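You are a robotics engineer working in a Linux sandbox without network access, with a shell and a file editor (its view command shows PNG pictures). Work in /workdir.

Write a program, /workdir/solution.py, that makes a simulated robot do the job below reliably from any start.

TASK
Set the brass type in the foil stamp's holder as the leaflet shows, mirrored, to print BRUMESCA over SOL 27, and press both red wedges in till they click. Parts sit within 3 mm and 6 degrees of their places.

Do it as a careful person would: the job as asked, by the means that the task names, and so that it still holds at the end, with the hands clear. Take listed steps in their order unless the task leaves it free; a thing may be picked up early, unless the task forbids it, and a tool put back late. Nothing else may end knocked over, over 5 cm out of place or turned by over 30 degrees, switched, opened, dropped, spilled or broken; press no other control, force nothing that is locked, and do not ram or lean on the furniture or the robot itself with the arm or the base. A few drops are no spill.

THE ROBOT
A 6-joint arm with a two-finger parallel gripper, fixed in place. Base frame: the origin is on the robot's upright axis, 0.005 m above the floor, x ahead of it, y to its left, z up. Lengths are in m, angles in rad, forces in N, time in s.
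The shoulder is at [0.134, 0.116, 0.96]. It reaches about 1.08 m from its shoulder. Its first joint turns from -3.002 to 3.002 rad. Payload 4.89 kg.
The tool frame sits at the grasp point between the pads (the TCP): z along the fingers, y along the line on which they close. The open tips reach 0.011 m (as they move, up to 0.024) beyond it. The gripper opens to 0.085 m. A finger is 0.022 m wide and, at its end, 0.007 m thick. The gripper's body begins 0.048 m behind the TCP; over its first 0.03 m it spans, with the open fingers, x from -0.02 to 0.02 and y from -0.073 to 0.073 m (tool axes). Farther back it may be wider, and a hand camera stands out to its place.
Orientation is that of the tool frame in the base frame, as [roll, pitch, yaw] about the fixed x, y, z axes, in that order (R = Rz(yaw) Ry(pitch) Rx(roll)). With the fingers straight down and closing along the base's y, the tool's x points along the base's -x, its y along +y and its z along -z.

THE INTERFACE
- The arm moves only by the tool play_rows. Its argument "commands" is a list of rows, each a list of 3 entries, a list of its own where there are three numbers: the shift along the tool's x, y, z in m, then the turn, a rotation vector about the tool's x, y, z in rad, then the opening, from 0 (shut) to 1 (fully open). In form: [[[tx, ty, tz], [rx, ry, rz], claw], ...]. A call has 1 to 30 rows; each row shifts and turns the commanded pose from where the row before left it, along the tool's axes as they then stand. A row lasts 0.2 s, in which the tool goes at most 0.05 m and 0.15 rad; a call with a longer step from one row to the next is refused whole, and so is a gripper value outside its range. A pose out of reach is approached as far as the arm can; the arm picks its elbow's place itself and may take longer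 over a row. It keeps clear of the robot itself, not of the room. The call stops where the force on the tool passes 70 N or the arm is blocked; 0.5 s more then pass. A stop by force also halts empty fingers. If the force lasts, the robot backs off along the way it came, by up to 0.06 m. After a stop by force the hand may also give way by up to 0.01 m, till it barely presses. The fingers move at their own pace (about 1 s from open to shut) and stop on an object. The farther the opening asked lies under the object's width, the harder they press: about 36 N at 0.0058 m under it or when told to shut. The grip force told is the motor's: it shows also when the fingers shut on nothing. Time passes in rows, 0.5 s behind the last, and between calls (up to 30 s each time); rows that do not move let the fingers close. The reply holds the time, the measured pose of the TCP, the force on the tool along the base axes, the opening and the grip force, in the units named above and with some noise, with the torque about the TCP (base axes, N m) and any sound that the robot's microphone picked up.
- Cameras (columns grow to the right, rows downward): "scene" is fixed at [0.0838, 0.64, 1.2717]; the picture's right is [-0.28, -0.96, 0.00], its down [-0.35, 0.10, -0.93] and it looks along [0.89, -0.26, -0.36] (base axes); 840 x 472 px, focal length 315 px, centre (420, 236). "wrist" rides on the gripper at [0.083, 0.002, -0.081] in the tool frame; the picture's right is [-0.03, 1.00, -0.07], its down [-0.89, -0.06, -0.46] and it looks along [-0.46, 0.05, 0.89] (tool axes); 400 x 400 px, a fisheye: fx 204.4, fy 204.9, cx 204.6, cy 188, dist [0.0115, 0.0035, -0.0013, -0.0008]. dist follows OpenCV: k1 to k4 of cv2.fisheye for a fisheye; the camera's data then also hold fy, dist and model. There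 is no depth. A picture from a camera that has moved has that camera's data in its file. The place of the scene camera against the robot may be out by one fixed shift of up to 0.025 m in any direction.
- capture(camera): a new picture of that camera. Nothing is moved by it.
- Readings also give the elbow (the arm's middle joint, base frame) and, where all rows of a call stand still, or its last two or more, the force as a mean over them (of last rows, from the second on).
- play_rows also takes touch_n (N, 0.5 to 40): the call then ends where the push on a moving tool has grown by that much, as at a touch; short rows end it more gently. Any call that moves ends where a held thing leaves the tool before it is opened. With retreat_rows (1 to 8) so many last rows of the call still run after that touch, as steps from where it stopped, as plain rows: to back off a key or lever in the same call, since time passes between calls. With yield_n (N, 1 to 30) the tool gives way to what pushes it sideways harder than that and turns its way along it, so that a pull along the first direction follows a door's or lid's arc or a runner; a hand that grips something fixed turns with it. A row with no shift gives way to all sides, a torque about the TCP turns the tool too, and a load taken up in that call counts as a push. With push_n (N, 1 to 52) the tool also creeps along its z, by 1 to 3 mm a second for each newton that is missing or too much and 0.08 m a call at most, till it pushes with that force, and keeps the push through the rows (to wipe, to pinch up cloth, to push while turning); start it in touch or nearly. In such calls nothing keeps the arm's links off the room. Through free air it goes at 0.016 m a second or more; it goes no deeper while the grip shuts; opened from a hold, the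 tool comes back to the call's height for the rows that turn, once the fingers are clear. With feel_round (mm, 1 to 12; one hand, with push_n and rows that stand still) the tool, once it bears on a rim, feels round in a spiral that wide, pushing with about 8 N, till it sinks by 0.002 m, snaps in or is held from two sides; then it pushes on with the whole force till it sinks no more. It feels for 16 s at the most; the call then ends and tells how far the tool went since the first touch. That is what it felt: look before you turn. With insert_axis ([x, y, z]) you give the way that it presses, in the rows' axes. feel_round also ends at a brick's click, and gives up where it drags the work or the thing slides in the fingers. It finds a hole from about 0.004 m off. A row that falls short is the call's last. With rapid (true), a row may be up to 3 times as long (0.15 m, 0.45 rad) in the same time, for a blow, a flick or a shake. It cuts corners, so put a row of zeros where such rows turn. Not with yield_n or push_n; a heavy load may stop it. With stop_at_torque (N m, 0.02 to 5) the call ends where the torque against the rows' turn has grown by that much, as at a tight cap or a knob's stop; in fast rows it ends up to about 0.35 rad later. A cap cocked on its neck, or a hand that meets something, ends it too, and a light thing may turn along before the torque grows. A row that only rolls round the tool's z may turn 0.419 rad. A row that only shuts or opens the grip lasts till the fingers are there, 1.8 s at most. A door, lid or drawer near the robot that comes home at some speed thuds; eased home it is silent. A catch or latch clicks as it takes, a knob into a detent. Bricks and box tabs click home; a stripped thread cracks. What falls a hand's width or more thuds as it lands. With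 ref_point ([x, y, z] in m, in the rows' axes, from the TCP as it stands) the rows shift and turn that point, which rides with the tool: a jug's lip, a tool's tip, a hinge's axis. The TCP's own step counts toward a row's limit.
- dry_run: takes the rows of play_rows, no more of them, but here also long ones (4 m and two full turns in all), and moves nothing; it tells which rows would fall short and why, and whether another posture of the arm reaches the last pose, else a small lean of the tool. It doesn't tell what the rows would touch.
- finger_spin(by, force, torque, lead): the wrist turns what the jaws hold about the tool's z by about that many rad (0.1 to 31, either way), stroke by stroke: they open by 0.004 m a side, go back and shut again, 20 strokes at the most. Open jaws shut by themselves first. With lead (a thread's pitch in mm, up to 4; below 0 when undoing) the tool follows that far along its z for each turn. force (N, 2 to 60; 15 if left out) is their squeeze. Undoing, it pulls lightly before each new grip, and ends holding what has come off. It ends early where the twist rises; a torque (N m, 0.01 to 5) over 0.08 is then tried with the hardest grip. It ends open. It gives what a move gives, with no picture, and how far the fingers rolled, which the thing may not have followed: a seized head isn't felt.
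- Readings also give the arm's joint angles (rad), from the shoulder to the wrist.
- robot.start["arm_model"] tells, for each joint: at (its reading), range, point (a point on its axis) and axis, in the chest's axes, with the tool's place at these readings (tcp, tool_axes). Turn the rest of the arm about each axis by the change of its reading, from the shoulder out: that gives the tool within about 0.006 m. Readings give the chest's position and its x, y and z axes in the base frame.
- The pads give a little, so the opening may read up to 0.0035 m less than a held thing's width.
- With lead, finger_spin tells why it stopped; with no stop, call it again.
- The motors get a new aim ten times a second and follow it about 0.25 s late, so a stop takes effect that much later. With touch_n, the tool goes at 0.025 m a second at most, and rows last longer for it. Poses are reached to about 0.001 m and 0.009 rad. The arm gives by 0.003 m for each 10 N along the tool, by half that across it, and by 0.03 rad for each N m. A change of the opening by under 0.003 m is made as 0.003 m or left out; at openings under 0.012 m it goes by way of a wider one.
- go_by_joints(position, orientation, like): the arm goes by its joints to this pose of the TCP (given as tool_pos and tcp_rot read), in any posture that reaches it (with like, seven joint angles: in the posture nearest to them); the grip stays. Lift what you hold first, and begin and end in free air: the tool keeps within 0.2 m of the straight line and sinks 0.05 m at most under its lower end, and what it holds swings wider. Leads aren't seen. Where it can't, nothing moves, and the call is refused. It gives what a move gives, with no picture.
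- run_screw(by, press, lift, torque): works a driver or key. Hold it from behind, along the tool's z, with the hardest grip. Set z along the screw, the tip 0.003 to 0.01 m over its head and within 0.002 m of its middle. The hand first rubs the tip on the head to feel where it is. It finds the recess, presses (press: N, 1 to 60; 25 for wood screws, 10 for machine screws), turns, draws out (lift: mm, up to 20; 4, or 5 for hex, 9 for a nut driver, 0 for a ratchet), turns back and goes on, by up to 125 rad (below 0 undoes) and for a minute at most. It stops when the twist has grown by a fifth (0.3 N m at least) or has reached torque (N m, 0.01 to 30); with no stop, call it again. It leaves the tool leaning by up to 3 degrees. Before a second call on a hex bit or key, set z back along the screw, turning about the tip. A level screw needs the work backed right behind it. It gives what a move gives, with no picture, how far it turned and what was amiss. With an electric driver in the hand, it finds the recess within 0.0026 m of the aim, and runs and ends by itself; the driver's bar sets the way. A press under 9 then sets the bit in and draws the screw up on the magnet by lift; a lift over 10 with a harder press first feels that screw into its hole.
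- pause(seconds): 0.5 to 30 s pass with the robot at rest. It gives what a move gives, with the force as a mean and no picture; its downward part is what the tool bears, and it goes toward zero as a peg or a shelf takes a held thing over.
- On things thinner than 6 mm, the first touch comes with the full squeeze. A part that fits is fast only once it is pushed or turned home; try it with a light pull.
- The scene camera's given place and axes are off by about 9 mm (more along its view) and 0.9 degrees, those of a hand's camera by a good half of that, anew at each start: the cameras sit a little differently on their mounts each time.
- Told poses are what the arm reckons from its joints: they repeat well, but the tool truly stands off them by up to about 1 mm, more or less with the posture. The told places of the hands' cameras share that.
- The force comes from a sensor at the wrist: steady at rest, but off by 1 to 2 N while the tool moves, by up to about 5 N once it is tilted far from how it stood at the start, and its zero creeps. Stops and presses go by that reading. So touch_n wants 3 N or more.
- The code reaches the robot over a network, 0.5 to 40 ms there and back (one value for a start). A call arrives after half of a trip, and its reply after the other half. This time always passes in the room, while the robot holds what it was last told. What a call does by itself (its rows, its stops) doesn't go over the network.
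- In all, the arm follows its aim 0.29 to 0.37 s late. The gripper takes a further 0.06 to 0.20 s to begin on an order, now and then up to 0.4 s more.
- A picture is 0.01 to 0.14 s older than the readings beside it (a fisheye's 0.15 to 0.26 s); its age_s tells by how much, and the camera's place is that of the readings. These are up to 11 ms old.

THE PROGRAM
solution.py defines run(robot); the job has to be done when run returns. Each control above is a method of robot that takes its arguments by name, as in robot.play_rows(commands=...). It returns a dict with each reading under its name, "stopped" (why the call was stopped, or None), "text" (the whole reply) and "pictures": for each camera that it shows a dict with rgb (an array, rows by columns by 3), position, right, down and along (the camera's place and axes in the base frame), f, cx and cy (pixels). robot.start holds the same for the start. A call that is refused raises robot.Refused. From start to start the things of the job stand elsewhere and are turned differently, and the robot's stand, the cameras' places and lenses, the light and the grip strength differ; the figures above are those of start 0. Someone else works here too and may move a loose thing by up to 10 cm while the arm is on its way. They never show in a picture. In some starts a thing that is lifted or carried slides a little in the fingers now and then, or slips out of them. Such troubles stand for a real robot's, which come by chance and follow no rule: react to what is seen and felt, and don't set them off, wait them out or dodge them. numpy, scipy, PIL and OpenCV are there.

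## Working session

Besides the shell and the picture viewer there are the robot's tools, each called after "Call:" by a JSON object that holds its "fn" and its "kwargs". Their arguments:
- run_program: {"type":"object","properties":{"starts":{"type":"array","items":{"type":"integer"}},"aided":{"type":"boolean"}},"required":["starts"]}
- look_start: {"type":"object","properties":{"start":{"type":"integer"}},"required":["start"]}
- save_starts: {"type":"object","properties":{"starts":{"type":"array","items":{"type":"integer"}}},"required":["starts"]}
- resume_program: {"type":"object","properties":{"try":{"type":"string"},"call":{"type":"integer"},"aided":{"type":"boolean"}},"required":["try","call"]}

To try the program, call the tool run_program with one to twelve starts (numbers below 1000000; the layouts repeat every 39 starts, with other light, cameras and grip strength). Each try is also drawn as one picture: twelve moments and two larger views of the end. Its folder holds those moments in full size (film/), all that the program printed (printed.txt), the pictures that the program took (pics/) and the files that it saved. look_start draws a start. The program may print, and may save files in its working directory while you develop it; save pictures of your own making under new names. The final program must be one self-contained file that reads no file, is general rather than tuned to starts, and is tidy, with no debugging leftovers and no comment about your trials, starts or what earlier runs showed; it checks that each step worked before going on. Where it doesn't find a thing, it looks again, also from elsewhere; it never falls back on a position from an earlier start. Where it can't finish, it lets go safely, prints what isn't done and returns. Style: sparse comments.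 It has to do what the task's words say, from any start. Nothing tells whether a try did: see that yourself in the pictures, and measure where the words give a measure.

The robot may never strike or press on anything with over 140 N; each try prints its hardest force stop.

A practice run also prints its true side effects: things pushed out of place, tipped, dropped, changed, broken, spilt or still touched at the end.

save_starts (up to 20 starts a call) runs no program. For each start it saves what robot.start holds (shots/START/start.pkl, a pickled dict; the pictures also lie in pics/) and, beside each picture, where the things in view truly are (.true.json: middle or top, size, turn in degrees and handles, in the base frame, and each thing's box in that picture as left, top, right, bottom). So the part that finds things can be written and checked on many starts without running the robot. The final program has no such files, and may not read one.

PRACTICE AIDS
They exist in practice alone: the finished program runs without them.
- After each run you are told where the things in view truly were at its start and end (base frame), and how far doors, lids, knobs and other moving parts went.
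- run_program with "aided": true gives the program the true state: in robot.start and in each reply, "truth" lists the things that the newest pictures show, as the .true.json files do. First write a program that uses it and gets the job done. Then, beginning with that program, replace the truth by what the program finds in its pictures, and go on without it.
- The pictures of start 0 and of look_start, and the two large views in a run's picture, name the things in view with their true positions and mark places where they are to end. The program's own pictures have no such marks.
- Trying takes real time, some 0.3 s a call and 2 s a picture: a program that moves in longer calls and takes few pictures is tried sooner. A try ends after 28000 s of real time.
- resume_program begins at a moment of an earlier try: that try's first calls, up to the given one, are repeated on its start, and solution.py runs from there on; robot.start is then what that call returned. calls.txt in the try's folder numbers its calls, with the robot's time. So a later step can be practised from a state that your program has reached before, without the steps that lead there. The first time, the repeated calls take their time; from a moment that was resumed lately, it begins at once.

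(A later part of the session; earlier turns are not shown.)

View /workdir/runs/002_start11/pics/000_scene.png

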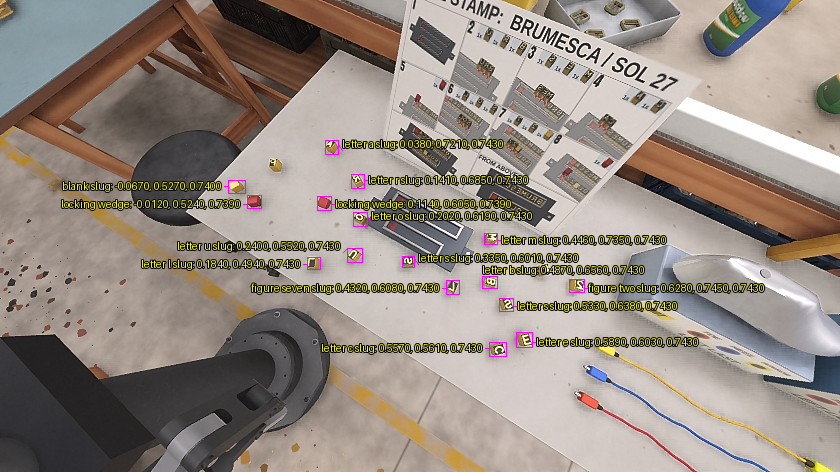

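```bash
cd /workdir; cat > /tmp/a.py <<'E'
import pickle, json, numpy as np, cv2
names=set()
W=1200
canvas=[]
for i in range(39):
    s=pickle.load(open(f'shots/{i}/start.pkl','rb'))
    t=json.load(open(f'shots/{i}/pics/000_scene.true.json'))['things']
    t2=json.load(open(f'shots/{i}/pics/000_wrist.true.json'))['things']
    for x in t+t2: names.add((x['name'],tuple(x['size']),tuple(x.keys())))
    c=np.array([x['centre'] for x in t])
    r=np.hypot(c[:,0]-0.06,c[:,1]); a=np.degrees(np.arctan2(c[:,1],c[:,0]-.06))
    D=np.linalg.norm(c[:,None,:2]-c[None,:,:2],axis=2)+np.eye(len(c))
    tp=s['tool_pos']
    print(i,len(t),len(t2),'r %.2f %.2f ang %.0f %.0f'%(r.min(),r.max(),a.min(),a.max()),'z',min(x['foot_top_z'][0] for x in t if 'slug' in x['name']),'dmin %.3f'%D.min(),'tool ang %.0f r %.2f z %.2f'%(np.degrees(np.arctan2(tp[1],tp[0]-.06)),np.hypot(tp[0]-.06,tp[1]),tp[2]), [(x['tilt'],x['foot_top_z'],x['centre'][2]) for x in t if x['tilt'] or 'wedge' in x['name']], s['pictures']['scene']['f'],s['pictures']['wrist']['f'],s['chest position'])
print(names)
E
python3 /tmp/a.py
```

```text
0 16 16 r 0.66 1.06 ang 7 55 z 0.735 dmin 0.054 tool ang -17 r 0.50 z 1.02 [(84, [0.734, 0.752], 0.743), (84, [0.734, 0.752], 0.743)] 314.6 204.4 [-0.0, 0.0, 0.9598]
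1 16 16 r 0.56 0.92 ang 33 88 z 0.749 dmin 0.048 tool ang 34 r 0.39 z 1.04 [(84, [0.748, 0.766], 0.757), (84, [0.748, 0.766], 0.757)] 305.1 194.3 [-0.0001, -0.0001, 0.9599]
2 16 16 r 0.45 0.97 ang 35 80 z 0.733 dmin 0.039 tool ang 56 r 0.55 z 1.04 [(84, [0.732, 0.75], 0.741), (84, [0.732, 0.75], 0.741)] 290.8 199.4 [-0.0, 0.0002, 0.96]
3 16 16 r 0.64 0.94 ang 39 88 z 0.744 dmin 0.037 tool ang 69 r 0.47 z 1.03 [(84, [0.743, 0.761], 0.752), (84, [0.743, 0.761], 0.752)] 311.0 186.1 [-0.0001, -0.0, 0.9602]
4 16 16 r 0.41 0.85 ang -13 56 z 0.749 dmin 0.040 tool ang -5 r 0.50 z 1.03 [(84, [0.748, 0.766], 0.757), (84, [0.748, 0.766], 0.757)] 300.2 200.7 [-0.0001, 0.0, 0.9599]
5 16 16 r 0.48 0.92 ang 32 82 z 0.746 dmin 0.044 tool ang 92 r 0.62 z 1.08 [(84, [0.745, 0.763], 0.754), (84, [0.745, 0.763], 0.754)] 253.1 200.2 [-0.0001, -0.0001, 0.9601]
6 16 16 r 0.55 1.06 ang -46 1 z 0.749 dmin 0.041 tool ang -34 r 0.50 z 1.03 [(84, [0.747, 0.765], 0.756), (84, [0.747, 0.765], 0.756)] 282.1 203.3 [-0.0001, 0.0001, 0.9601]
7 16 16 r 0.50 0.88 ang 8 52 z 0.733 dmin 0.043 tool ang 54 r 0.48 z 1.03 [(84, [0.732, 0.75], 0.741), (84, [0.732, 0.75], 0.741)] 364.8 206.0 [-0.0001, 0.0002, 0.9597]
8 16 16 r 0.60 0.92 ang 54 95 z 0.744 dmin 0.041 tool ang 47 r 0.50 z 1.08 [(84, [0.743, 0.761], 0.752), (84, [0.743, 0.761], 0.752)] 289.3 189.5 [0.0001, 0.0001, 0.96]
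9 16 16 r 0.54 0.85 ang 30 85 z 0.738 dmin 0.042 tool ang 57 r 0.48 z 1.01 [(84, [0.737, 0.755], 0.746)] 308.6 199.0 [-0.0001, -0.0, 0.9599]
10 14 14 r 0.64 0.95 ang 58 97 z 0.745 dmin 0.053 tool ang 116 r 0.59 z 1.05 [(84, [0.744, 0.762], 0.753)] 304.7 194.3 [-0.0001, 0.0001, 0.9602]
11 16 16 r 0.51 0.94 ang 48 104 z 0.731 dmin 0.049 tool ang 51 r 0.46 z 1.00 [(84, [0.73, 0.748], 0.739), (84, [0.73, 0.748], 0.739)] 253.1 191.4 [0.0002, 0.0002, 0.9602]
12 16 16 r 0.53 0.82 ang 39 84 z 0.738 dmin 0.040 tool ang 34 r 0.50 z 1.04 [(84, [0.737, 0.755], 0.746), (84, [0.737, 0.755], 0.746)] 325.6 195.7 [0.0001, -0.0, 0.96]
13 16 16 r 0.59 0.95 ang 39 89 z 0.731 dmin 0.044 tool ang 100 r 0.54 z 1.00 [(84, [0.73, 0.748], 0.739), (84, [0.73, 0.748], 0.739)] 306.3 214.1 [0.0, -0.0002, 0.9601]
14 16 16 r 0.45 0.94 ang -44 13 z 0.735 dmin 0.044 tool ang 32 r 0.49 z 1.08 [(84, [0.734, 0.752], 0.743), (84, [0.734, 0.752], 0.743)] 319.1 206.3 [-0.0, 0.0001, 0.96]
15 16 16 r 0.43 0.84 ang 33 92 z 0.741 dmin 0.042 tool ang 87 r 0.48 z 1.00 [(84, [0.74, 0.758], 0.749), (84, [0.74, 0.758], 0.749)] 363.7 202.7 [-0.0001, -0.0001, 0.9598]
16 16 16 r 0.46 0.99 ang 33 76 z 0.744 dmin 0.047 tool ang 7 r 0.50 z 1.04 [(84, [0.743, 0.761], 0.752), (84, [0.743, 0.761], 0.752)] 282.7 191.4 [-0.0001, 0.0002, 0.96]
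17 16 16 r 0.66 0.97 ang -49 -5 z 0.732 dmin 0.045 tool ang -43 r 0.52 z 0.98 [(84, [0.731, 0.749], 0.74), (84, [0.731, 0.749], 0.74)] 330.4 185.7 [-0.0001, -0.0, 0.9599]
18 16 16 r 0.52 1.06 ang 48 94 z 0.74 dmin 0.050 tool ang 96 r 0.53 z 1.00 [(84, [0.739, 0.757], 0.748), (84, [0.739, 0.757], 0.748)] 360.8 189.4 [0.0001, -0.0001, 0.96]
19 16 16 r 0.45 0.80 ang 12 72 z 0.735 dmin 0.040 tool ang 5 r 0.57 z 1.06 [(84, [0.734, 0.752], 0.743), (84, [0.734, 0.752], 0.743)] 273.4 208.7 [0.0002, -0.0001, 0.9601]
20 16 16 r 0.58 0.87 ang -31 22 z 0.739 dmin 0.048 tool ang -55 r 0.47 z 1.05 [(84, [0.738, 0.756], 0.747), (84, [0.738, 0.756], 0.747)] 336.0 195.8 [0.0001, -0.0001, 0.9601]
21 16 16 r 0.56 0.97 ang 44 94 z 0.738 dmin 0.055 tool ang 35 r 0.58 z 1.05 [(84, [0.737, 0.755], 0.746), (84, [0.737, 0.755], 0.746)] 358.5 189.4 [0.0, -0.0, 0.9599]
22 16 16 r 0.46 0.93 ang 46 93 z 0.731 dmin 0.049 tool ang 30 r 0.46 z 1.03 [(84, [0.73, 0.748], 0.739), (84, [0.73, 0.748], 0.739)] 293.9 195.0 [-0.0, -0.0002, 0.9599]
23 16 16 r 0.60 1.00 ang 5 52 z 0.736 dmin 0.053 tool ang 18 r 0.55 z 1.05 [(84, [0.735, 0.753], 0.744), (84, [0.735, 0.753], 0.744)] 329.7 187.4 [-0.0001, -0.0001, 0.9599]
24 16 16 r 0.48 0.84 ang 8 62 z 0.735 dmin 0.040 tool ang 66 r 0.51 z 1.05 [(84, [0.733, 0.751], 0.742), (84, [0.733, 0.751], 0.742)] 283.7 195.7 [-0.0, 0.0002, 0.9601]
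25 16 16 r 0.54 0.92 ang 14 64 z 0.74 dmin 0.050 tool ang 78 r 0.43 z 1.00 [(84, [0.739, 0.757], 0.748), (84, [0.739, 0.757], 0.748)] 375.2 195.6 [-0.0, 0.0, 0.9601]
26 16 16 r 0.47 0.99 ang 36 86 z 0.734 dmin 0.039 tool ang 36 r 0.53 z 1.07 [(84, [0.733, 0.751], 0.742), (84, [0.733, 0.751], 0.742)] 321.4 213.1 [-0.0, 0.0, 0.96]
27 16 16 r 0.54 0.96 ang -29 20 z 0.737 dmin 0.040 tool ang -10 r 0.41 z 0.99 [(84, [0.736, 0.754], 0.745), (84, [0.736, 0.754], 0.745)] 341.8 199.8 [-0.0002, -0.0001, 0.96]
28 16 16 r 0.47 0.90 ang -1 67 z 0.736 dmin 0.040 tool ang 41 r 0.46 z 1.00 [(84, [0.735, 0.753], 0.744), (84, [0.735, 0.753], 0.744)] 375.8 205.0 [-0.0001, -0.0, 0.96]
29 16 16 r 0.58 0.99 ang 54 97 z 0.749 dmin 0.040 tool ang 94 r 0.44 z 1.05 [(84, [0.748, 0.766], 0.757), (84, [0.748, 0.766], 0.757)] 256.2 198.4 [0.0, -0.0001, 0.96]
30 16 16 r 0.53 1.04 ang 50 94 z 0.741 dmin 0.051 tool ang 39 r 0.51 z 1.01 [(84, [0.74, 0.758], 0.749), (84, [0.74, 0.758], 0.749)] 263.9 196.1 [0.0, 0.0, 0.9599]
31 16 16 r 0.51 0.99 ang 51 84 z 0.738 dmin 0.047 tool ang 18 r 0.51 z 1.05 [(84, [0.737, 0.755], 0.746), (84, [0.737, 0.755], 0.746)] 294.3 195.5 [-0.0001, -0.0, 0.9601]
32 16 16 r 0.55 0.93 ang 29 76 z 0.736 dmin 0.045 tool ang 92 r 0.53 z 1.04 [(84, [0.735, 0.753], 0.744), (84, [0.735, 0.753], 0.744)] 300.0 192.3 [0.0001, 0.0001, 0.96]
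33 16 16 r 0.59 1.02 ang 38 88 z 0.74 dmin 0.043 tool ang 50 r 0.49 z 1.00 [(84, [0.739, 0.757], 0.748), (84, [0.739, 0.757], 0.748)] 363.4 195.1 [-0.0001, 0.0002, 0.9599]
34 16 16 r 0.51 1.00 ang 42 89 z 0.734 dmin 0.043 tool ang 47 r 0.58 z 1.07 [(84, [0.733, 0.751], 0.742), (84, [0.733, 0.751], 0.742)] 364.5 191.0 [-0.0, 0.0001, 0.9599]
35 16 16 r 0.45 0.80 ang 8 61 z 0.734 dmin 0.050 tool ang 16 r 0.54 z 1.02 [(84, [0.732, 0.75], 0.741), (84, [0.732, 0.75], 0.741)] 380.8 193.3 [0.0003, -0.0001, 0.96]
36 16 16 r 0.48 0.87 ang -56 10 z 0.741 dmin 0.041 tool ang -40 r 0.46 z 1.02 [(84, [0.74, 0.758], 0.749), (90, [0.741, 0.756], 0.748)] 310.8 201.9 [0.0001, 0.0, 0.9601]
37 16 16 r 0.52 0.80 ang -38 12 z 0.741 dmin 0.038 tool ang 15 r 0.55 z 1.07 [(84, [0.74, 0.758], 0.749), (84, [0.74, 0.758], 0.749)] 352.7 203.0 [-0.0002, 0.0, 0.9601]
38 16 16 r 0.48 0.88 ang 37 99 z 0.742 dmin 0.045 tool ang 25 r 0.51 z 1.08 [(84, [0.741, 0.759], 0.75), (84, [0.741, 0.759], 0.75)] 253.1 202.0 [-0.0, -0.0001, 0.9599]
{('red plug', (0.015, 0.015, 0.048), ('name', 'centre', 'size', 'yaw', 'tilt', 'foot_top_z', 'box')), ('letter a slug', (0.016, 0.02, 0.024), ('name', 'centre', 'size', 'yaw', 'tilt', 'foot_top_z')), ('figure two slug', (0.016, 0.02, 0.024), ('name', 'centre', 'size', 'yaw', 'tilt', 'foot_top_z')), ('letter m slug', (0.016, 0.02, 0.024), ('name', 'centre', 'size', 'yaw', 'tilt', 'foot_top_z', 'box')), ('blank slug', (0.016, 0.02, 0.018), ('name', 'centre', 'size', 'yaw', 'tilt', 'foot_top_z', 'box')), ('letter p slug', (0.016, 0.02, 0.024), ('name', 'centre', 'size', 'yaw', 'tilt', 'foot_top_z', 'box')), ('letter r slug', (0.016, 0.02, 0.024), ('name', 'centre', 'size', 'yaw', 'tilt', 'foot_top_z', 'box')), ('letter l slug', (0.016, 0.02, 0.024), ('name', 'centre', 'size',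 'yaw', 'tilt', 'foot_top_z')), ('letter e slug', (0.016, 0.02, 0.024), ('name', 'centre', 'size', 'yaw', 'tilt', 'foot_top_z', 'box')), ('figure seven slug', (0.016, 0.02, 0.024), ('name', 'centre', 'size', 'yaw', 'tilt', 'foot_top_z')), ('letter b slug', (0.016, 0.02, 0.024), ('name', 'centre', 'size', 'yaw', 'tilt', 'foot_top_z')), ('letter s slug', (0.016, 0.02, 0.024), ('name', 'centre', 'size', 'yaw', 'tilt', 'foot_top_z')), ('letter u slug', (0.016, 0.02, 0.024), ('name', 'centre', 'size', 'yaw', 'tilt', 'foot_top_z')), ('locking wedge', (0.016, 0.02, 0.021), ('name', 'centre', 'size', 'yaw', 'tilt', 'foot_top_z')), ('letter o slug', (0.016, 0.02, 0.024), ('name', 'centre', 'size', 'yaw', 'tilt', 'foot_top_z')), ('letter a slug', (0.016, 0.02, 0.024), ('name', 'centre', 'size', 'yaw', 'tilt', 'foot_top_z', 'box')), ('figure two slug', (0.016, 0.02, 0.024), ('name', 'centre', 'size', 'yaw', 'tilt', 'foot_top_z', 'box')), ('letter c slug', (0.016, 0.02, 0.024), ('name', 'centre', 'size', 'yaw', 'tilt', 'foot_top_z')), ('letter l slug', (0.016, 0.02, 0.024), ('name', 'centre', 'size', 'yaw', 'tilt', 'foot_top_z', 'box')), ('letter m slug', (0.016, 0.02, 0.024), ('name', 'centre', 'size', 'yaw', 'tilt', 'foot_top_z')), ('figure seven slug', (0.016, 0.02, 0.024), ('name', 'centre', 'size', 'yaw', 'tilt', 'foot_top_z', 'box')), ('letter r slug', (0.016, 0.02, 0.024), ('name', 'centre', 'size', 'yaw', 'tilt', 'foot_top_z')), ('blank slug', (0.016, 0.02, 0.018), ('name', 'centre', 'size', 'yaw', 'tilt', 'foot_top_z')), ('letter b slug', (0.016, 0.02, 0.024), ('name', 'centre', 'size', 'yaw', 'tilt', 'foot_top_z', 'box')), ('letter s slug', (0.016, 0.02, 0.024), ('name', 'centre', 'size', 'yaw', 'tilt', 'foot_top_z', 'box')), ('letter o slug', (0.016, 0.02, 0.024), ('name',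 'centre', 'size', 'yaw', 'tilt', 'foot_top_z', 'box')), ('letter u slug', (0.016, 0.02, 0.024), ('name', 'centre', 'size', 'yaw', 'tilt', 'foot_top_z', 'box')), ('locking wedge', (0.016, 0.02, 0.021), ('name', 'centre', 'size', 'yaw', 'tilt', 'foot_top_z', 'box')), ('letter e slug', (0.016, 0.02, 0.024), ('name', 'centre', 'size', 'yaw', 'tilt', 'foot_top_z')), ('letter c slug', (0.016, 0.02, 0.024), ('name', 'centre', 'size', 'yaw', 'tilt', 'foot_top_z', 'box'))}
```

```bash
cd /workdir; cat > /tmp/a.py <<'E'
import pickle, json, numpy as np, cv2
s=pickle.load(open(f'shots/1/start.pkl','rb'))
p=s['pictures']['scene']
def g(u,v,z):
    d=p['along']+p['right']*(u-p['cx'])/p['f']+p['down']*(v-p['cy'])/p['f']
    return p['position']+d*(z-p['position'][2])/d[2]
for u,v in [(401,222),(385,265),(417,177),(306,289),(385,121)]: print(g(u,v,0.752))
for x in json.load(open(f'shots/1/pics/000_scene.true.json'))['things']:
    b=x['box'];print(x['name'],x['centre'],x['yaw'],g((b[0]+b[2])/2,(b[1]+b[3])/2,x['centre'][2])-x['centre'])
from scipy.spatial.transform import Rotation as Ro
for i in range(0,39,3):
    s=pickle.load(open(f'shots/{i}/start.pkl','rb'));w=s['pictures']['wrist']
    R=Ro.from_euler('xyz',s['tcp_rot']).as_matrix()
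    print(i,np.round(R.T@(w['position']-s['tool_pos']),4),np.round(R.T@w['along'],3),np.round(R.T@w['right'],3),w['f'],w['fy'],w['cx'],w['cy'],w['dist'],w['rgb'].shape)
ims=[cv2.imread(f'shots/{i}/pics/000_wrist.png') for i in range(1,13)]
cv2.imwrite('view/m1.png',np.vstack([np.hstack(ims[i:i+4]) for i in range(0,12,4)]))
E
python3 /tmp/a.py
```

```text
[0.46094897 0.61946323 0.752     ]
[0.35248742 0.62212693 0.752     ]
[0.58531742 0.61815531 0.752     ]
[0.25167528 0.77041106 0.752     ]
[0.71952688 0.74743517 0.752     ]
letter b slug [0.572, 0.546, 0.761] 159.0 [0.01856023 0.01396427 0.        ]
letter r slug [0.757, 0.446, 0.761] 47.0 [0.01904745 0.00917501 0.        ]
letter u slug [0.497, 0.494, 0.761] 54.0 [0.01625259 0.01399443 0.        ]
letter m slug [0.619, 0.497, 0.761] 54.0 [0.01817917 0.01341601 0.        ]
letter e slug [0.17, 0.627, 0.761] 21.0 [0.01033626 0.02110472 0.        ]
letter s slug [0.289, 0.674, 0.761] 65.0 [0.01493365 0.02073076 0.        ]
letter c slug [0.413, 0.449, 0.761] 123.0 [0.01411192 0.01405572 0.        ]
letter a slug [0.379, 0.484, 0.761] 119.0 [0.01336853 0.01479471 0.        ]
letter s slug [0.076, 0.56, 0.761] 43.0 [0.00774358 0.01959862 0.        ]
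letter o slug [0.45, 0.686, 0.761] 156.0 [0.01941173 0.0197682  0.        ]
letter l slug [0.284, 0.523, 0.761] -12.0 [0.01229626 0.01794868 0.        ]
blank slug [0.148, 0.803, 0.758] -136.0 [0.0112009  0.02844993 0.        ]
figure two slug [0.789, 0.569, 0.761] -134.0 [0.02633935 0.01246896 0.        ]
figure seven slug [0.242, 0.683, 0.761] -43.0 [0.01364194 0.02176533 0.        ]
locking wedge [0.62, 0.601, 0.757] 160.0 [0.02336954 0.01515654 0.        ]
locking wedge [0.523, 0.68, 0.757] -11.0 [0.02051294 0.01963771 0.        ]
0 [ 0.0824  0.0017 -0.0808] [-0.462  0.053  0.885] [-0.029  0.997 -0.075] 204.4 204.9 204.6 188.0 [ 0.0115  0.0035 -0.0013 -0.0008] (400, 400, 3)
3 [ 0.0827  0.0054 -0.0744] [-0.406 -0.061  0.912] [0.06  0.994 0.093] 186.1 186.5 191.5 203.8 [ 0.0222  0.0068  0.0028 -0.0018] (400, 400, 3)
6 [ 0.0752 -0.0022 -0.0781] [-0.468  0.06   0.882] [-0.01   0.997 -0.073] 203.3 203.8 201.4 206.2 [ 0.0219  0.     -0.0049 -0.0016] (400, 400, 3)
9 [ 0.0808  0.0016 -0.0793] [-0.426 -0.056  0.903] [0.036 0.996 0.079] 199.0 199.5 204.4 190.6 [ 0.017   0.0075 -0.005  -0.0012] (400, 400, 3)
12 [ 0.0836  0.0014 -0.0773] [-0.467 -0.056  0.882] [-0.106  0.994  0.007] 195.7 196.2 203.0 206.2 [ 0.0061  0.007  -0.0024 -0.0022] (400, 400, 3)
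15 [ 0.0766  0.0019 -0.0761] [-0.491 -0.036  0.871] [0.011 0.999 0.047] 202.7 203.1 196.8 204.6 [ 0.006   0.0076 -0.0022 -0.0024] (400, 400, 3)
18 [ 0.0838  0.0034 -0.0781] [-0.474 -0.052  0.879] [0.057 0.994 0.089] 189.4 189.8 197.2 192.2 [ 0.0159 -0.0058 -0.0022 -0.0013] (400, 400, 3)
21 [ 0.0825  0.0051 -0.0743] [-0.465  0.036  0.884] [0.089 0.996 0.006] 189.4 189.9 191.0 190.7 [ 0.0154 -0.0111 -0.0008 -0.0013] (400, 400, 3)
24 [ 0.0774 -0.0009 -0.0792] [-0.481  0.054  0.875] [ 0.006  0.998 -0.058] 195.7 196.2 194.2 196.2 [ 0.0101 -0.0197 -0.0029 -0.0025] (400, 400, 3)
27 [ 0.0762  0.0033 -0.0771] [-0.442 -0.02   0.897] [-0.026  1.     0.01 ] 199.8 200.2 193.7 200.3 [ 0.0169 -0.0018 -0.0068 -0.0015] (400, 400, 3)
30 [ 0.0752  0.0001 -0.0772] [-0.505 -0.022  0.863] [-0.01   1.     0.019] 196.1 196.5 202.8 190.9 [ 0.0208  0.0153  0.0005 -0.0014] (400, 400, 3)
33 [ 0.0743 -0.004  -0.0744] [-0.37  -0.007  0.929] [-0.077  0.997 -0.023] 195.1 195.6 193.4 199.9 [ 0.0629  0.0087 -0.0006 -0.0023] (400, 400, 3)
36 [ 0.0815  0.0046 -0.0761] [-0.473  0.062  0.879] [-0.006  0.997 -0.073] 201.9 202.3 212.0 197.8 [ 0.0396  0.0006 -0.0004 -0.0009] (400, 400, 3)
```

View /workdir/view/m1.png

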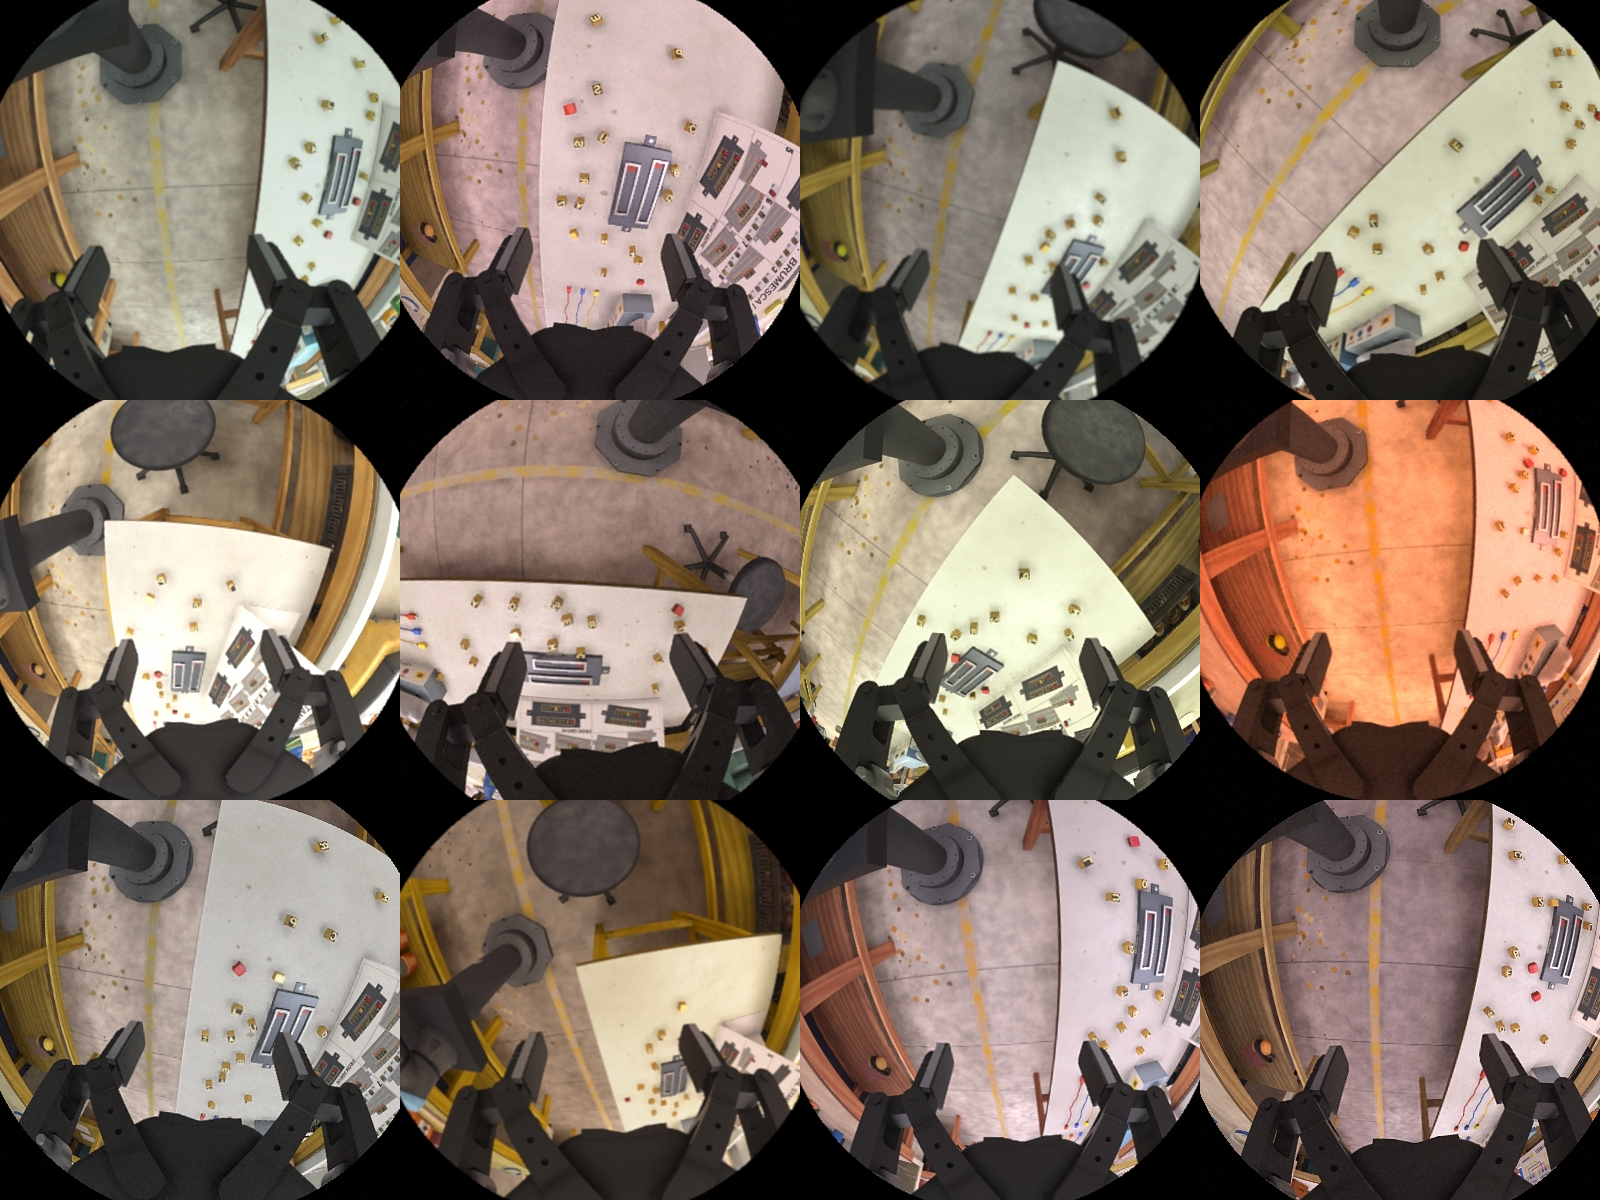

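```bash
cd /workdir; mkdir -p dev; cat > dev/base0.py <<'E'
import pickle
import numpy as np
import cv2
from scipy.spatial.transform import Rotation as Ro


def down(yaw, lean=0.0):
    """Fingers down, camera side (tool x) towards yaw; lean tips the fingers towards tool x."""
    x = np.array([np.cos(yaw), np.sin(yaw), 0.0])
    z = np.array([0, 0, -1.0])
    return np.column_stack([x, np.cross(z, x), z]) @ Ro.from_rotvec([0, lean, 0]).as_matrix()


class Arm:
    def __init__(self, robot):
        self.robot = robot
        self.claw = 1.0
        self.log = []
        self.read(robot.start)

    def read(self, r):
        self.last = r
        self.p = np.array(r['tool_pos'])
        self.R = Ro.from_euler('xyz', r['tcp_rot']).as_matrix()
        return r

    def rows(self, p, R, step=0.04, turn=0.13):
        dp = p - self.p
        rv = Ro.from_matrix(self.R.T @ R).as_rotvec()
        n = max(1, int(np.ceil(max(np.linalg.norm(dp) / step, np.linalg.norm(rv) / turn))))
        out = []
        for i in range(n):
            Ri = self.R @ Ro.from_rotvec(rv * i / n).as_matrix()
            out.append([(Ri.T @ dp / n).tolist(), (rv / n).tolist(), self.claw])
        return out

    def move(self, p, R=None, step=0.04, still=0, **kw):
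        R = self.R if R is None else R
        p = np.array(p, float)
        rows = self.rows(p, R, step) + [[[0, 0, 0], [0, 0, 0], self.claw]] * still
        while rows:
            r = self.read(self.robot.play_rows(commands=rows[:30], **kw))
            rows = rows[30:]
            if r['stopped']:
                break
        print('move', np.round(p, 4), 'err', np.round((self.p - p) * 1000, 2), np.round(Ro.from_matrix(self.R @ R.T).as_rotvec(), 4), r['stopped'], r['force'], r['time_s'], list(r.get('pictures', {})))
        return r

    def grip(self, w):
        self.claw = w / 0.085
        r = self.read(self.robot.play_rows(commands=[[[0, 0, 0], [0, 0, 0], self.claw]]))
        print('grip', w, r['grip_width'], r['grip_force'], r['force'], r['stopped'], r['time_s'])
        return r

    def look(self):
        r = self.robot.capture(camera='wrist')
        self.log.append((self.p, self.R, r))
        return r

    def save(self):
        pickle.dump(self.log, open('log.pkl', 'wb'))
E
cat dev/base0.py > solution.py; cat >> solution.py <<'E'

def run(robot):
    a = Arm(robot)
    T = 0.749
    Y = -np.pi / 2
    r = a.move([0.445, 0.55, 1.0], down(Y))
    print(r['text'])
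    print(a.look()['text'], a.log[-1][2].keys())
    for x in (0.37, 0.47, 0.57):
        a.move([x, 0.70, 0.98], down(Y, -0.6)); a.look()
    for x in (0.62, 0.52, 0.42, 0.32):
        a.move([x, 0.77, 1.03], down(Y, -0.6)); a.look()
    for x in (0.32, 0.42, 0.52, 0.62):
        a.move([x, 0.735, 0.94], down(Y, -0.6)); a.look()
    for x in (0.58, 0.36):
        a.move([x, 0.70, 0.85], down(Y, -0.5)); a.look()
    a.move([0.445, 0.60, 0.88], down(Y)); a.look()
    for x in (0.39, 0.445, 0.50):
        a.move([x, 0.62, 0.815], down(Y)); a.look()
    a.move([0.62, 0.601, 0.85], down(Y))
    for y in (Y, Y - 1, Y - 2, Y + 1):
        R = down(y)
        a.move(np.array([0.62, 0.601, 0.80]) - R[:, 0] * 0.01, R); a.look()
    a.save()
E
```

```text
(no output)
```

Call:
{"fn": "run_program", "kwargs": {"starts": [1], "aided": true}}

```text
start 1: the program ran to its end; ended at 39 s after 45 calls; force stops 0; side effects: none; picture: runs/004_start1/film.png
truly, at the start (base frame, m): letter b slug middle [0.572, 0.546, 0.761], turned 159.0 degrees; letter r slug middle [0.757, 0.446, 0.761], turned 47.0 degrees; letter u slug middle [0.497, 0.494, 0.761], turned 54.0 degrees; letter m slug middle [0.619, 0.497, 0.761], turned 54.0 degrees; letter e slug middle [0.17, 0.627, 0.761], turned 21.0 degrees; letter s slug middle [0.289, 0.674, 0.761], turned 65.0 degrees; letter c slug middle [0.413, 0.449, 0.761], turned 123.0 degrees; letter a slug middle [0.379, 0.484, 0.761], turned 119.0 degrees; letter s slug middle [0.076, 0.56, 0.761], turned 43.0 degrees; letter o slug middle [0.45, 0.686, 0.761], turned 156.0 degrees; letter l slug middle [0.284, 0.523, 0.761], turned -12.0 degrees; blank slug middle [0.148, 0.803, 0.758], turned -136.0 degrees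; figure two slug middle [0.789, 0.569, 0.761], turned -134.0 degrees; figure seven slug middle [0.242, 0.683, 0.761], turned -43.0 degrees; locking wedge middle [0.62, 0.601, 0.757], turned 160.0 degrees; locking wedge middle [0.523, 0.68, 0.757], turned -11.0 degrees
truly, at the end (base frame, m): letter b slug middle [0.572, 0.546, 0.761], turned 159.0 degrees; letter r slug middle [0.757, 0.446, 0.761], turned 47.0 degrees; letter u slug middle [0.497, 0.494, 0.761], turned 54.0 degrees; letter m slug middle [0.619, 0.497, 0.761], turned 54.0 degrees; letter e slug middle [0.17, 0.627, 0.761], turned 21.0 degrees; letter s slug middle [0.289, 0.674, 0.761], turned 65.0 degrees; letter c slug middle [0.413, 0.449, 0.761], turned 123.0 degrees; letter a slug middle [0.379, 0.484, 0.761], turned 119.0 degrees; letter s slug middle [0.076, 0.56, 0.761], turned 43.0 degrees; letter o slug middle [0.45, 0.686, 0.761], turned 156.0 degrees; letter l slug middle [0.284, 0.523, 0.761], turned -12.0 degrees; blank slug middle [0.148, 0.803, 0.758], turned -136.0 degrees; figure two slug middle [0.789, 0.569, 0.761], turned -134.0 degrees; figure seven slug middle [0.242, 0.683, 0.761], turned -43.0 degrees; locking wedge middle [0.62, 0.601, 0.757], turned 160.0 degrees; locking wedge middle [0.523, 0.68, 0.757], turned -11.0 degrees
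, -0.812]
elbow: [0.187, 0.1301, 1.344]
joints allow a turn about the tool's z of: [3.84, -2.094]
chest position: [-0.0001, -0.0001, 0.9599]
chest axes: [[1.0, 0.0, 0.0], [0.0, 1.0, 0.0], [0.0, 0.0, 1.0]]
taken dict_keys(['stopped', 'text', 'taken', 'truth', 'pictures'])
move [0.37 0.7  0.98] err [ 0.5 -1.3  1.2] [ 0.002  -0.003  -0.0032] None [-2.7, 0.3, -0.5] 5.0 []
move [0.47 0.7  0.98] err [ 0.5  0.5 -0.2] [ 0.004   0.0003 -0.002 ] None [-2.9, 0.5, -1.0] 6.3 []
move [0.57 0.7  0.98] err [-0.2  0.1  0. ] [ 0.002  -0.0005  0.0065] None [-2.6, 0.5, -0.6] 7.7 []
move [0.62 0.77 1.03] err [-0.4  0.1 -0.8] [-0.001   0.003  -0.0012] None [-2.9, 0.4, -0.8] 9.0 []
move [0.52 0.77 1.03] err [0.5 0.8 0.2] [ 0.002  -0.0013 -0.0041] None [-2.3, 0.4, -0.7] 10.3 []
move [0.42 0.77 1.03] err [ 0.9 -0.3  0.1] [-0.005  -0.0046  0.0017] None [-2.6, 0.5, -0.8] 11.6 []
move [0.32 0.77 1.03] err [-1.2  0.   0.5] [0.002  0.0038 0.0004] None [-2.5, 0.8, -0.6] 12.9 []
move [0.32  0.735 0.94 ] err [ 0.7 -0.1 -0.6] [ 0.004  -0.0013  0.0009] None [-2.8, 0.4, -0.4] 14.2 []
move [0.42  0.735 0.94 ] err [ 0.  -0.1  0.2] [-0.007   0.003   0.0018] None [-2.7, 0.7, -0.9] 15.5 []
move [0.52  0.735 0.94 ] err [-0.2 -0.6  0.2] [ 0.002  -0.0013 -0.0061] None [-2.5, 0.7, -0.9] 16.8 []
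move [0.62  0.735 0.94 ] err [-0.2  0.6  0. ] [-0.001  -0.0003  0.0036] None [-2.8, 0.4, -0.7] 18.2 []
move [0.58 0.7  0.85] err [ 0.  -0.1 -0.4] [0.005  0.0014 0.0026] None [-2.0, 0.5, -0.4] 19.5 []
move [0.36 0.7  0.85] err [-0.2  1.2 -0.2] [-0.003  -0.0005 -0.0035] None [-1.7, 0.3, -0.5] 21.5 []
move [0.445 0.6   0.88 ] err [ 0.1 -0.4  1. ] [ 0.007  -0.0004  0.0048] None [0.4, 0.0, -0.3] 23.1 []
move [0.39  0.62  0.815] err [-0.5 -0.4 -0.9] [-0.007  -0.0016 -0.0052] None [0.3, 0.0, 0.0] 24.4 []
move [0.445 0.62  0.815] err [0.7 0.2 0. ] [-0.      0.0036  0.0018] None [-0.1, 0.1, 0.1] 25.5 []
move [0.5   0.62  0.815] err [-0.1  0.1 -0.2] [-0.002   0.0056  0.0018] None [-0.5, 0.3, 0.3] 26.6 []
move [0.62  0.601 0.85 ] err [-0.5 -0.1  1.7] [ 0.002  -0.0046  0.0018] None [-0.1, 0.1, -0.2] 28.1 []
move [0.62  0.611 0.8  ] err [ 0.   0.2 -0.9] [-0.002  -0.0036 -0.0052] None [0.2, -0.2, 0.1] 29.2 []
move [0.6284 0.6064 0.8   ] err [ 0.39 -0.8   0.1 ] [-0.0005 -0.0003 -0.0002] None [-0.3, 0.0, 0.1] 31.5 []
move [0.6291 0.5968 0.8   ] err [-0.49  0.26  0.  ] [-0.0014  0.0007 -0.0004] None [0.3, 0.4, 0.0] 33.8 []
move [0.6116 0.6064 0.8   ] err [-0.29  0.7   0.2 ] [0.0007 0.0019 0.0038] None [0.4, -0.2, 0.3] 39.3 []
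```

```bash
cd /workdir; ls runs/004_start1 runs/004_start1/pics | head -70; head -20 runs/004_start1/printed.txt; cat > dev/util.py <<'E'
import pickle, json, numpy as np, cv2
from scipy.spatial.transform import Rotation as Ro
def proj(c,P):
    M=np.array([c['right'],c['down'],c['along']])
    q=(np.asarray(P)-c['position'])@M.T
    r=np.hypot(q[...,0],q[...,1])+1e-12
    if 'dist' in c:
        t=np.arctan2(r,q[...,2]);k=c['dist'];t2=t*t
        d=t*(1+t2*(k[0]+t2*(k[1]+t2*(k[2]+t2*k[3]))))/r
    else: d=1/q[...,2]
    return np.stack([c['cx']+c['f']*d*q[...,0],c['cy']+c.get('fy',c['f'])*d*q[...,1]],-1)
def plane(c,o,ex,ey,w,h,res):
    u,v=np.meshgrid((np.arange(w)-w/2+.5)*res,(np.arange(h)-h/2+.5)*res)
    P=np.array(o)+u[...,None]*np.array(ex)+v[...,None]*np.array(ey)
    m=proj(c,P).astype(np.float32)
    return cv2.remap(c['rgb'],m[...,0],m[...,1],cv2.INTER_CUBIC)
def undist(c,n=800,half=1.0):
    return plane(c,c['position']+c['along'],c['right'],c['down'],n,n,2*half/n)
def mont(ims,n,name):
    ims=list(ims)
    while len(ims)%n: ims.append(np.zeros_like(ims[0]))
    cv2.imwrite('/workdir/view/'+name+'.png',np.vstack([np.hstack(ims[i:i+n]) for i in range(0,len(ims),n)])[...,::-1])
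E
cat > /tmp/a.py <<'E'
import sys; sys.path.insert(0,'dev')
from util import *
L=pickle.load(open('runs/004_start1/log.pkl','rb'))
cs=[l[2]['pictures']['wrist'] for l in L]
print(L[0][2]['truth'])
mont([c['rgb'][::-1,::-1] for c in cs[:20]],5,'a')
E
python3 /tmp/a.py | cut -c1-600
```

```text
runs/004_start1:
calls.txt
film
film.png
log.pkl
pics
printed.txt
solution.py

runs/004_start1/pics:
000_scene.json
000_scene.png
000_wrist.json
000_wrist.png
002_wrist.json
002_wrist.png
005_wrist.json
005_wrist.png
007_wrist.json
007_wrist.png
009_wrist.json
009_wrist.png
011_wrist.json
011_wrist.png
014_wrist.json
014_wrist.png
016_wrist.json
016_wrist.png
018_wrist.json
018_wrist.png
020_wrist.json
020_wrist.png
023_wrist.json
023_wrist.png
025_wrist.json
025_wrist.png
027_wrist.json
027_wrist.png
029_wrist.json
029_wrist.png
032_wrist.json
032_wrist.png
034_wrist.json
034_wrist.png
036_wrist.json
036_wrist.png
038_wrist.json
038_wrist.png
041_wrist.json
041_wrist.png
044_wrist.json
044_wrist.png
046_wrist.json
046_wrist.png
049_wrist.json
049_wrist.png
052_wrist.json
052_wrist.png
move [0.445 0.55  1.   ] err [ 0.   0.7 -0.8] [-0.006   0.0036  0.0018] None [0.0, 0.2, -0.3] 3.3 []
time_s: 3.3
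tool_pos: [0.445, 0.5507, 0.9992]
tcp_rot: [3.138, -0.006, -1.569]
force: [0.0, 0.2, -0.3]
moment: [-0.03, -0.01, 0.01]
grip_width: 0.0853
grip_force: 0.1
joint angles: [0.761, 0.442, 0.0, 1.395, 1.829, 1.573, -0.812]
elbow: [0.187, 0.1301, 1.344]
joints allow a turn about the tool's z of: [3.84, -2.094]
chest position: [-0.0001, -0.0001, 0.9599]
chest axes: [[1.0, 0.0, 0.0], [0.0, 1.0, 0.0], [0.0, 0.0, 1.0]]
taken dict_keys(['stopped', 'text', 'taken', 'truth', 'pictures'])
move [0.37 0.7  0.98] err [ 0.5 -1.3  1.2] [ 0.002  -0.003  -0.0032] None [-2.7, 0.3, -0.5] 5.0 []
move [0.47 0.7  0.98] err [ 0.5  0.5 -0.2] [ 0.004   0.0003 -0.002 ] None [-2.9, 0.5, -1.0] 6.3 []
move [0.57 0.7  0.98] err [-0.2  0.1  0. ] [ 0.002  -0.0005  0.0065] None [-2.6, 0.5, -0.6] 7.7 []
move [0.62 0.77 1.03] err [-0.4  0.1 -0.8] [-0.001   0.003  -0.0012] None [-2.9, 0.4, -0.8] 9.0 []
move [0.52 0.77 1.03] err [0.5 0.8 0.2] [ 0.002  -0.0013 -0.0041] None [-2.3, 0.4, -0.7] 10.3 []
move [0.42 0.77 1.03] err [ 0.9 -0.3  0.1] [-0.005  -0.0046  0.0017] None [-2.6, 0.5, -0.8] 11.6 []
[{'name': 'letter b slug', 'centre': [0.572, 0.546, 0.761], 'size': [0.016, 0.02, 0.024], 'yaw': 159.0, 'tilt': 0, 'foot_top_z': [0.749, 0.773]}, {'name': 'letter r slug', 'centre': [0.757, 0.446, 0.761], 'size': [0.016, 0.02, 0.024], 'yaw': 47.0, 'tilt': 0, 'foot_top_z': [0.749, 0.773]}, {'name': 'letter u slug', 'centre': [0.497, 0.494, 0.761], 'size': [0.016, 0.02, 0.024], 'yaw': 54.0, 'tilt': 0, 'foot_top_z': [0.749, 0.773]}, {'name': 'letter m slug', 'centre': [0.619, 0.497, 0.761], 'size': [0.016, 0.02, 0.024], 'yaw': 54.0, 'tilt': 0, 'foot_top_z': [0.749, 0.773]}, {'name': 'letter e slu
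```

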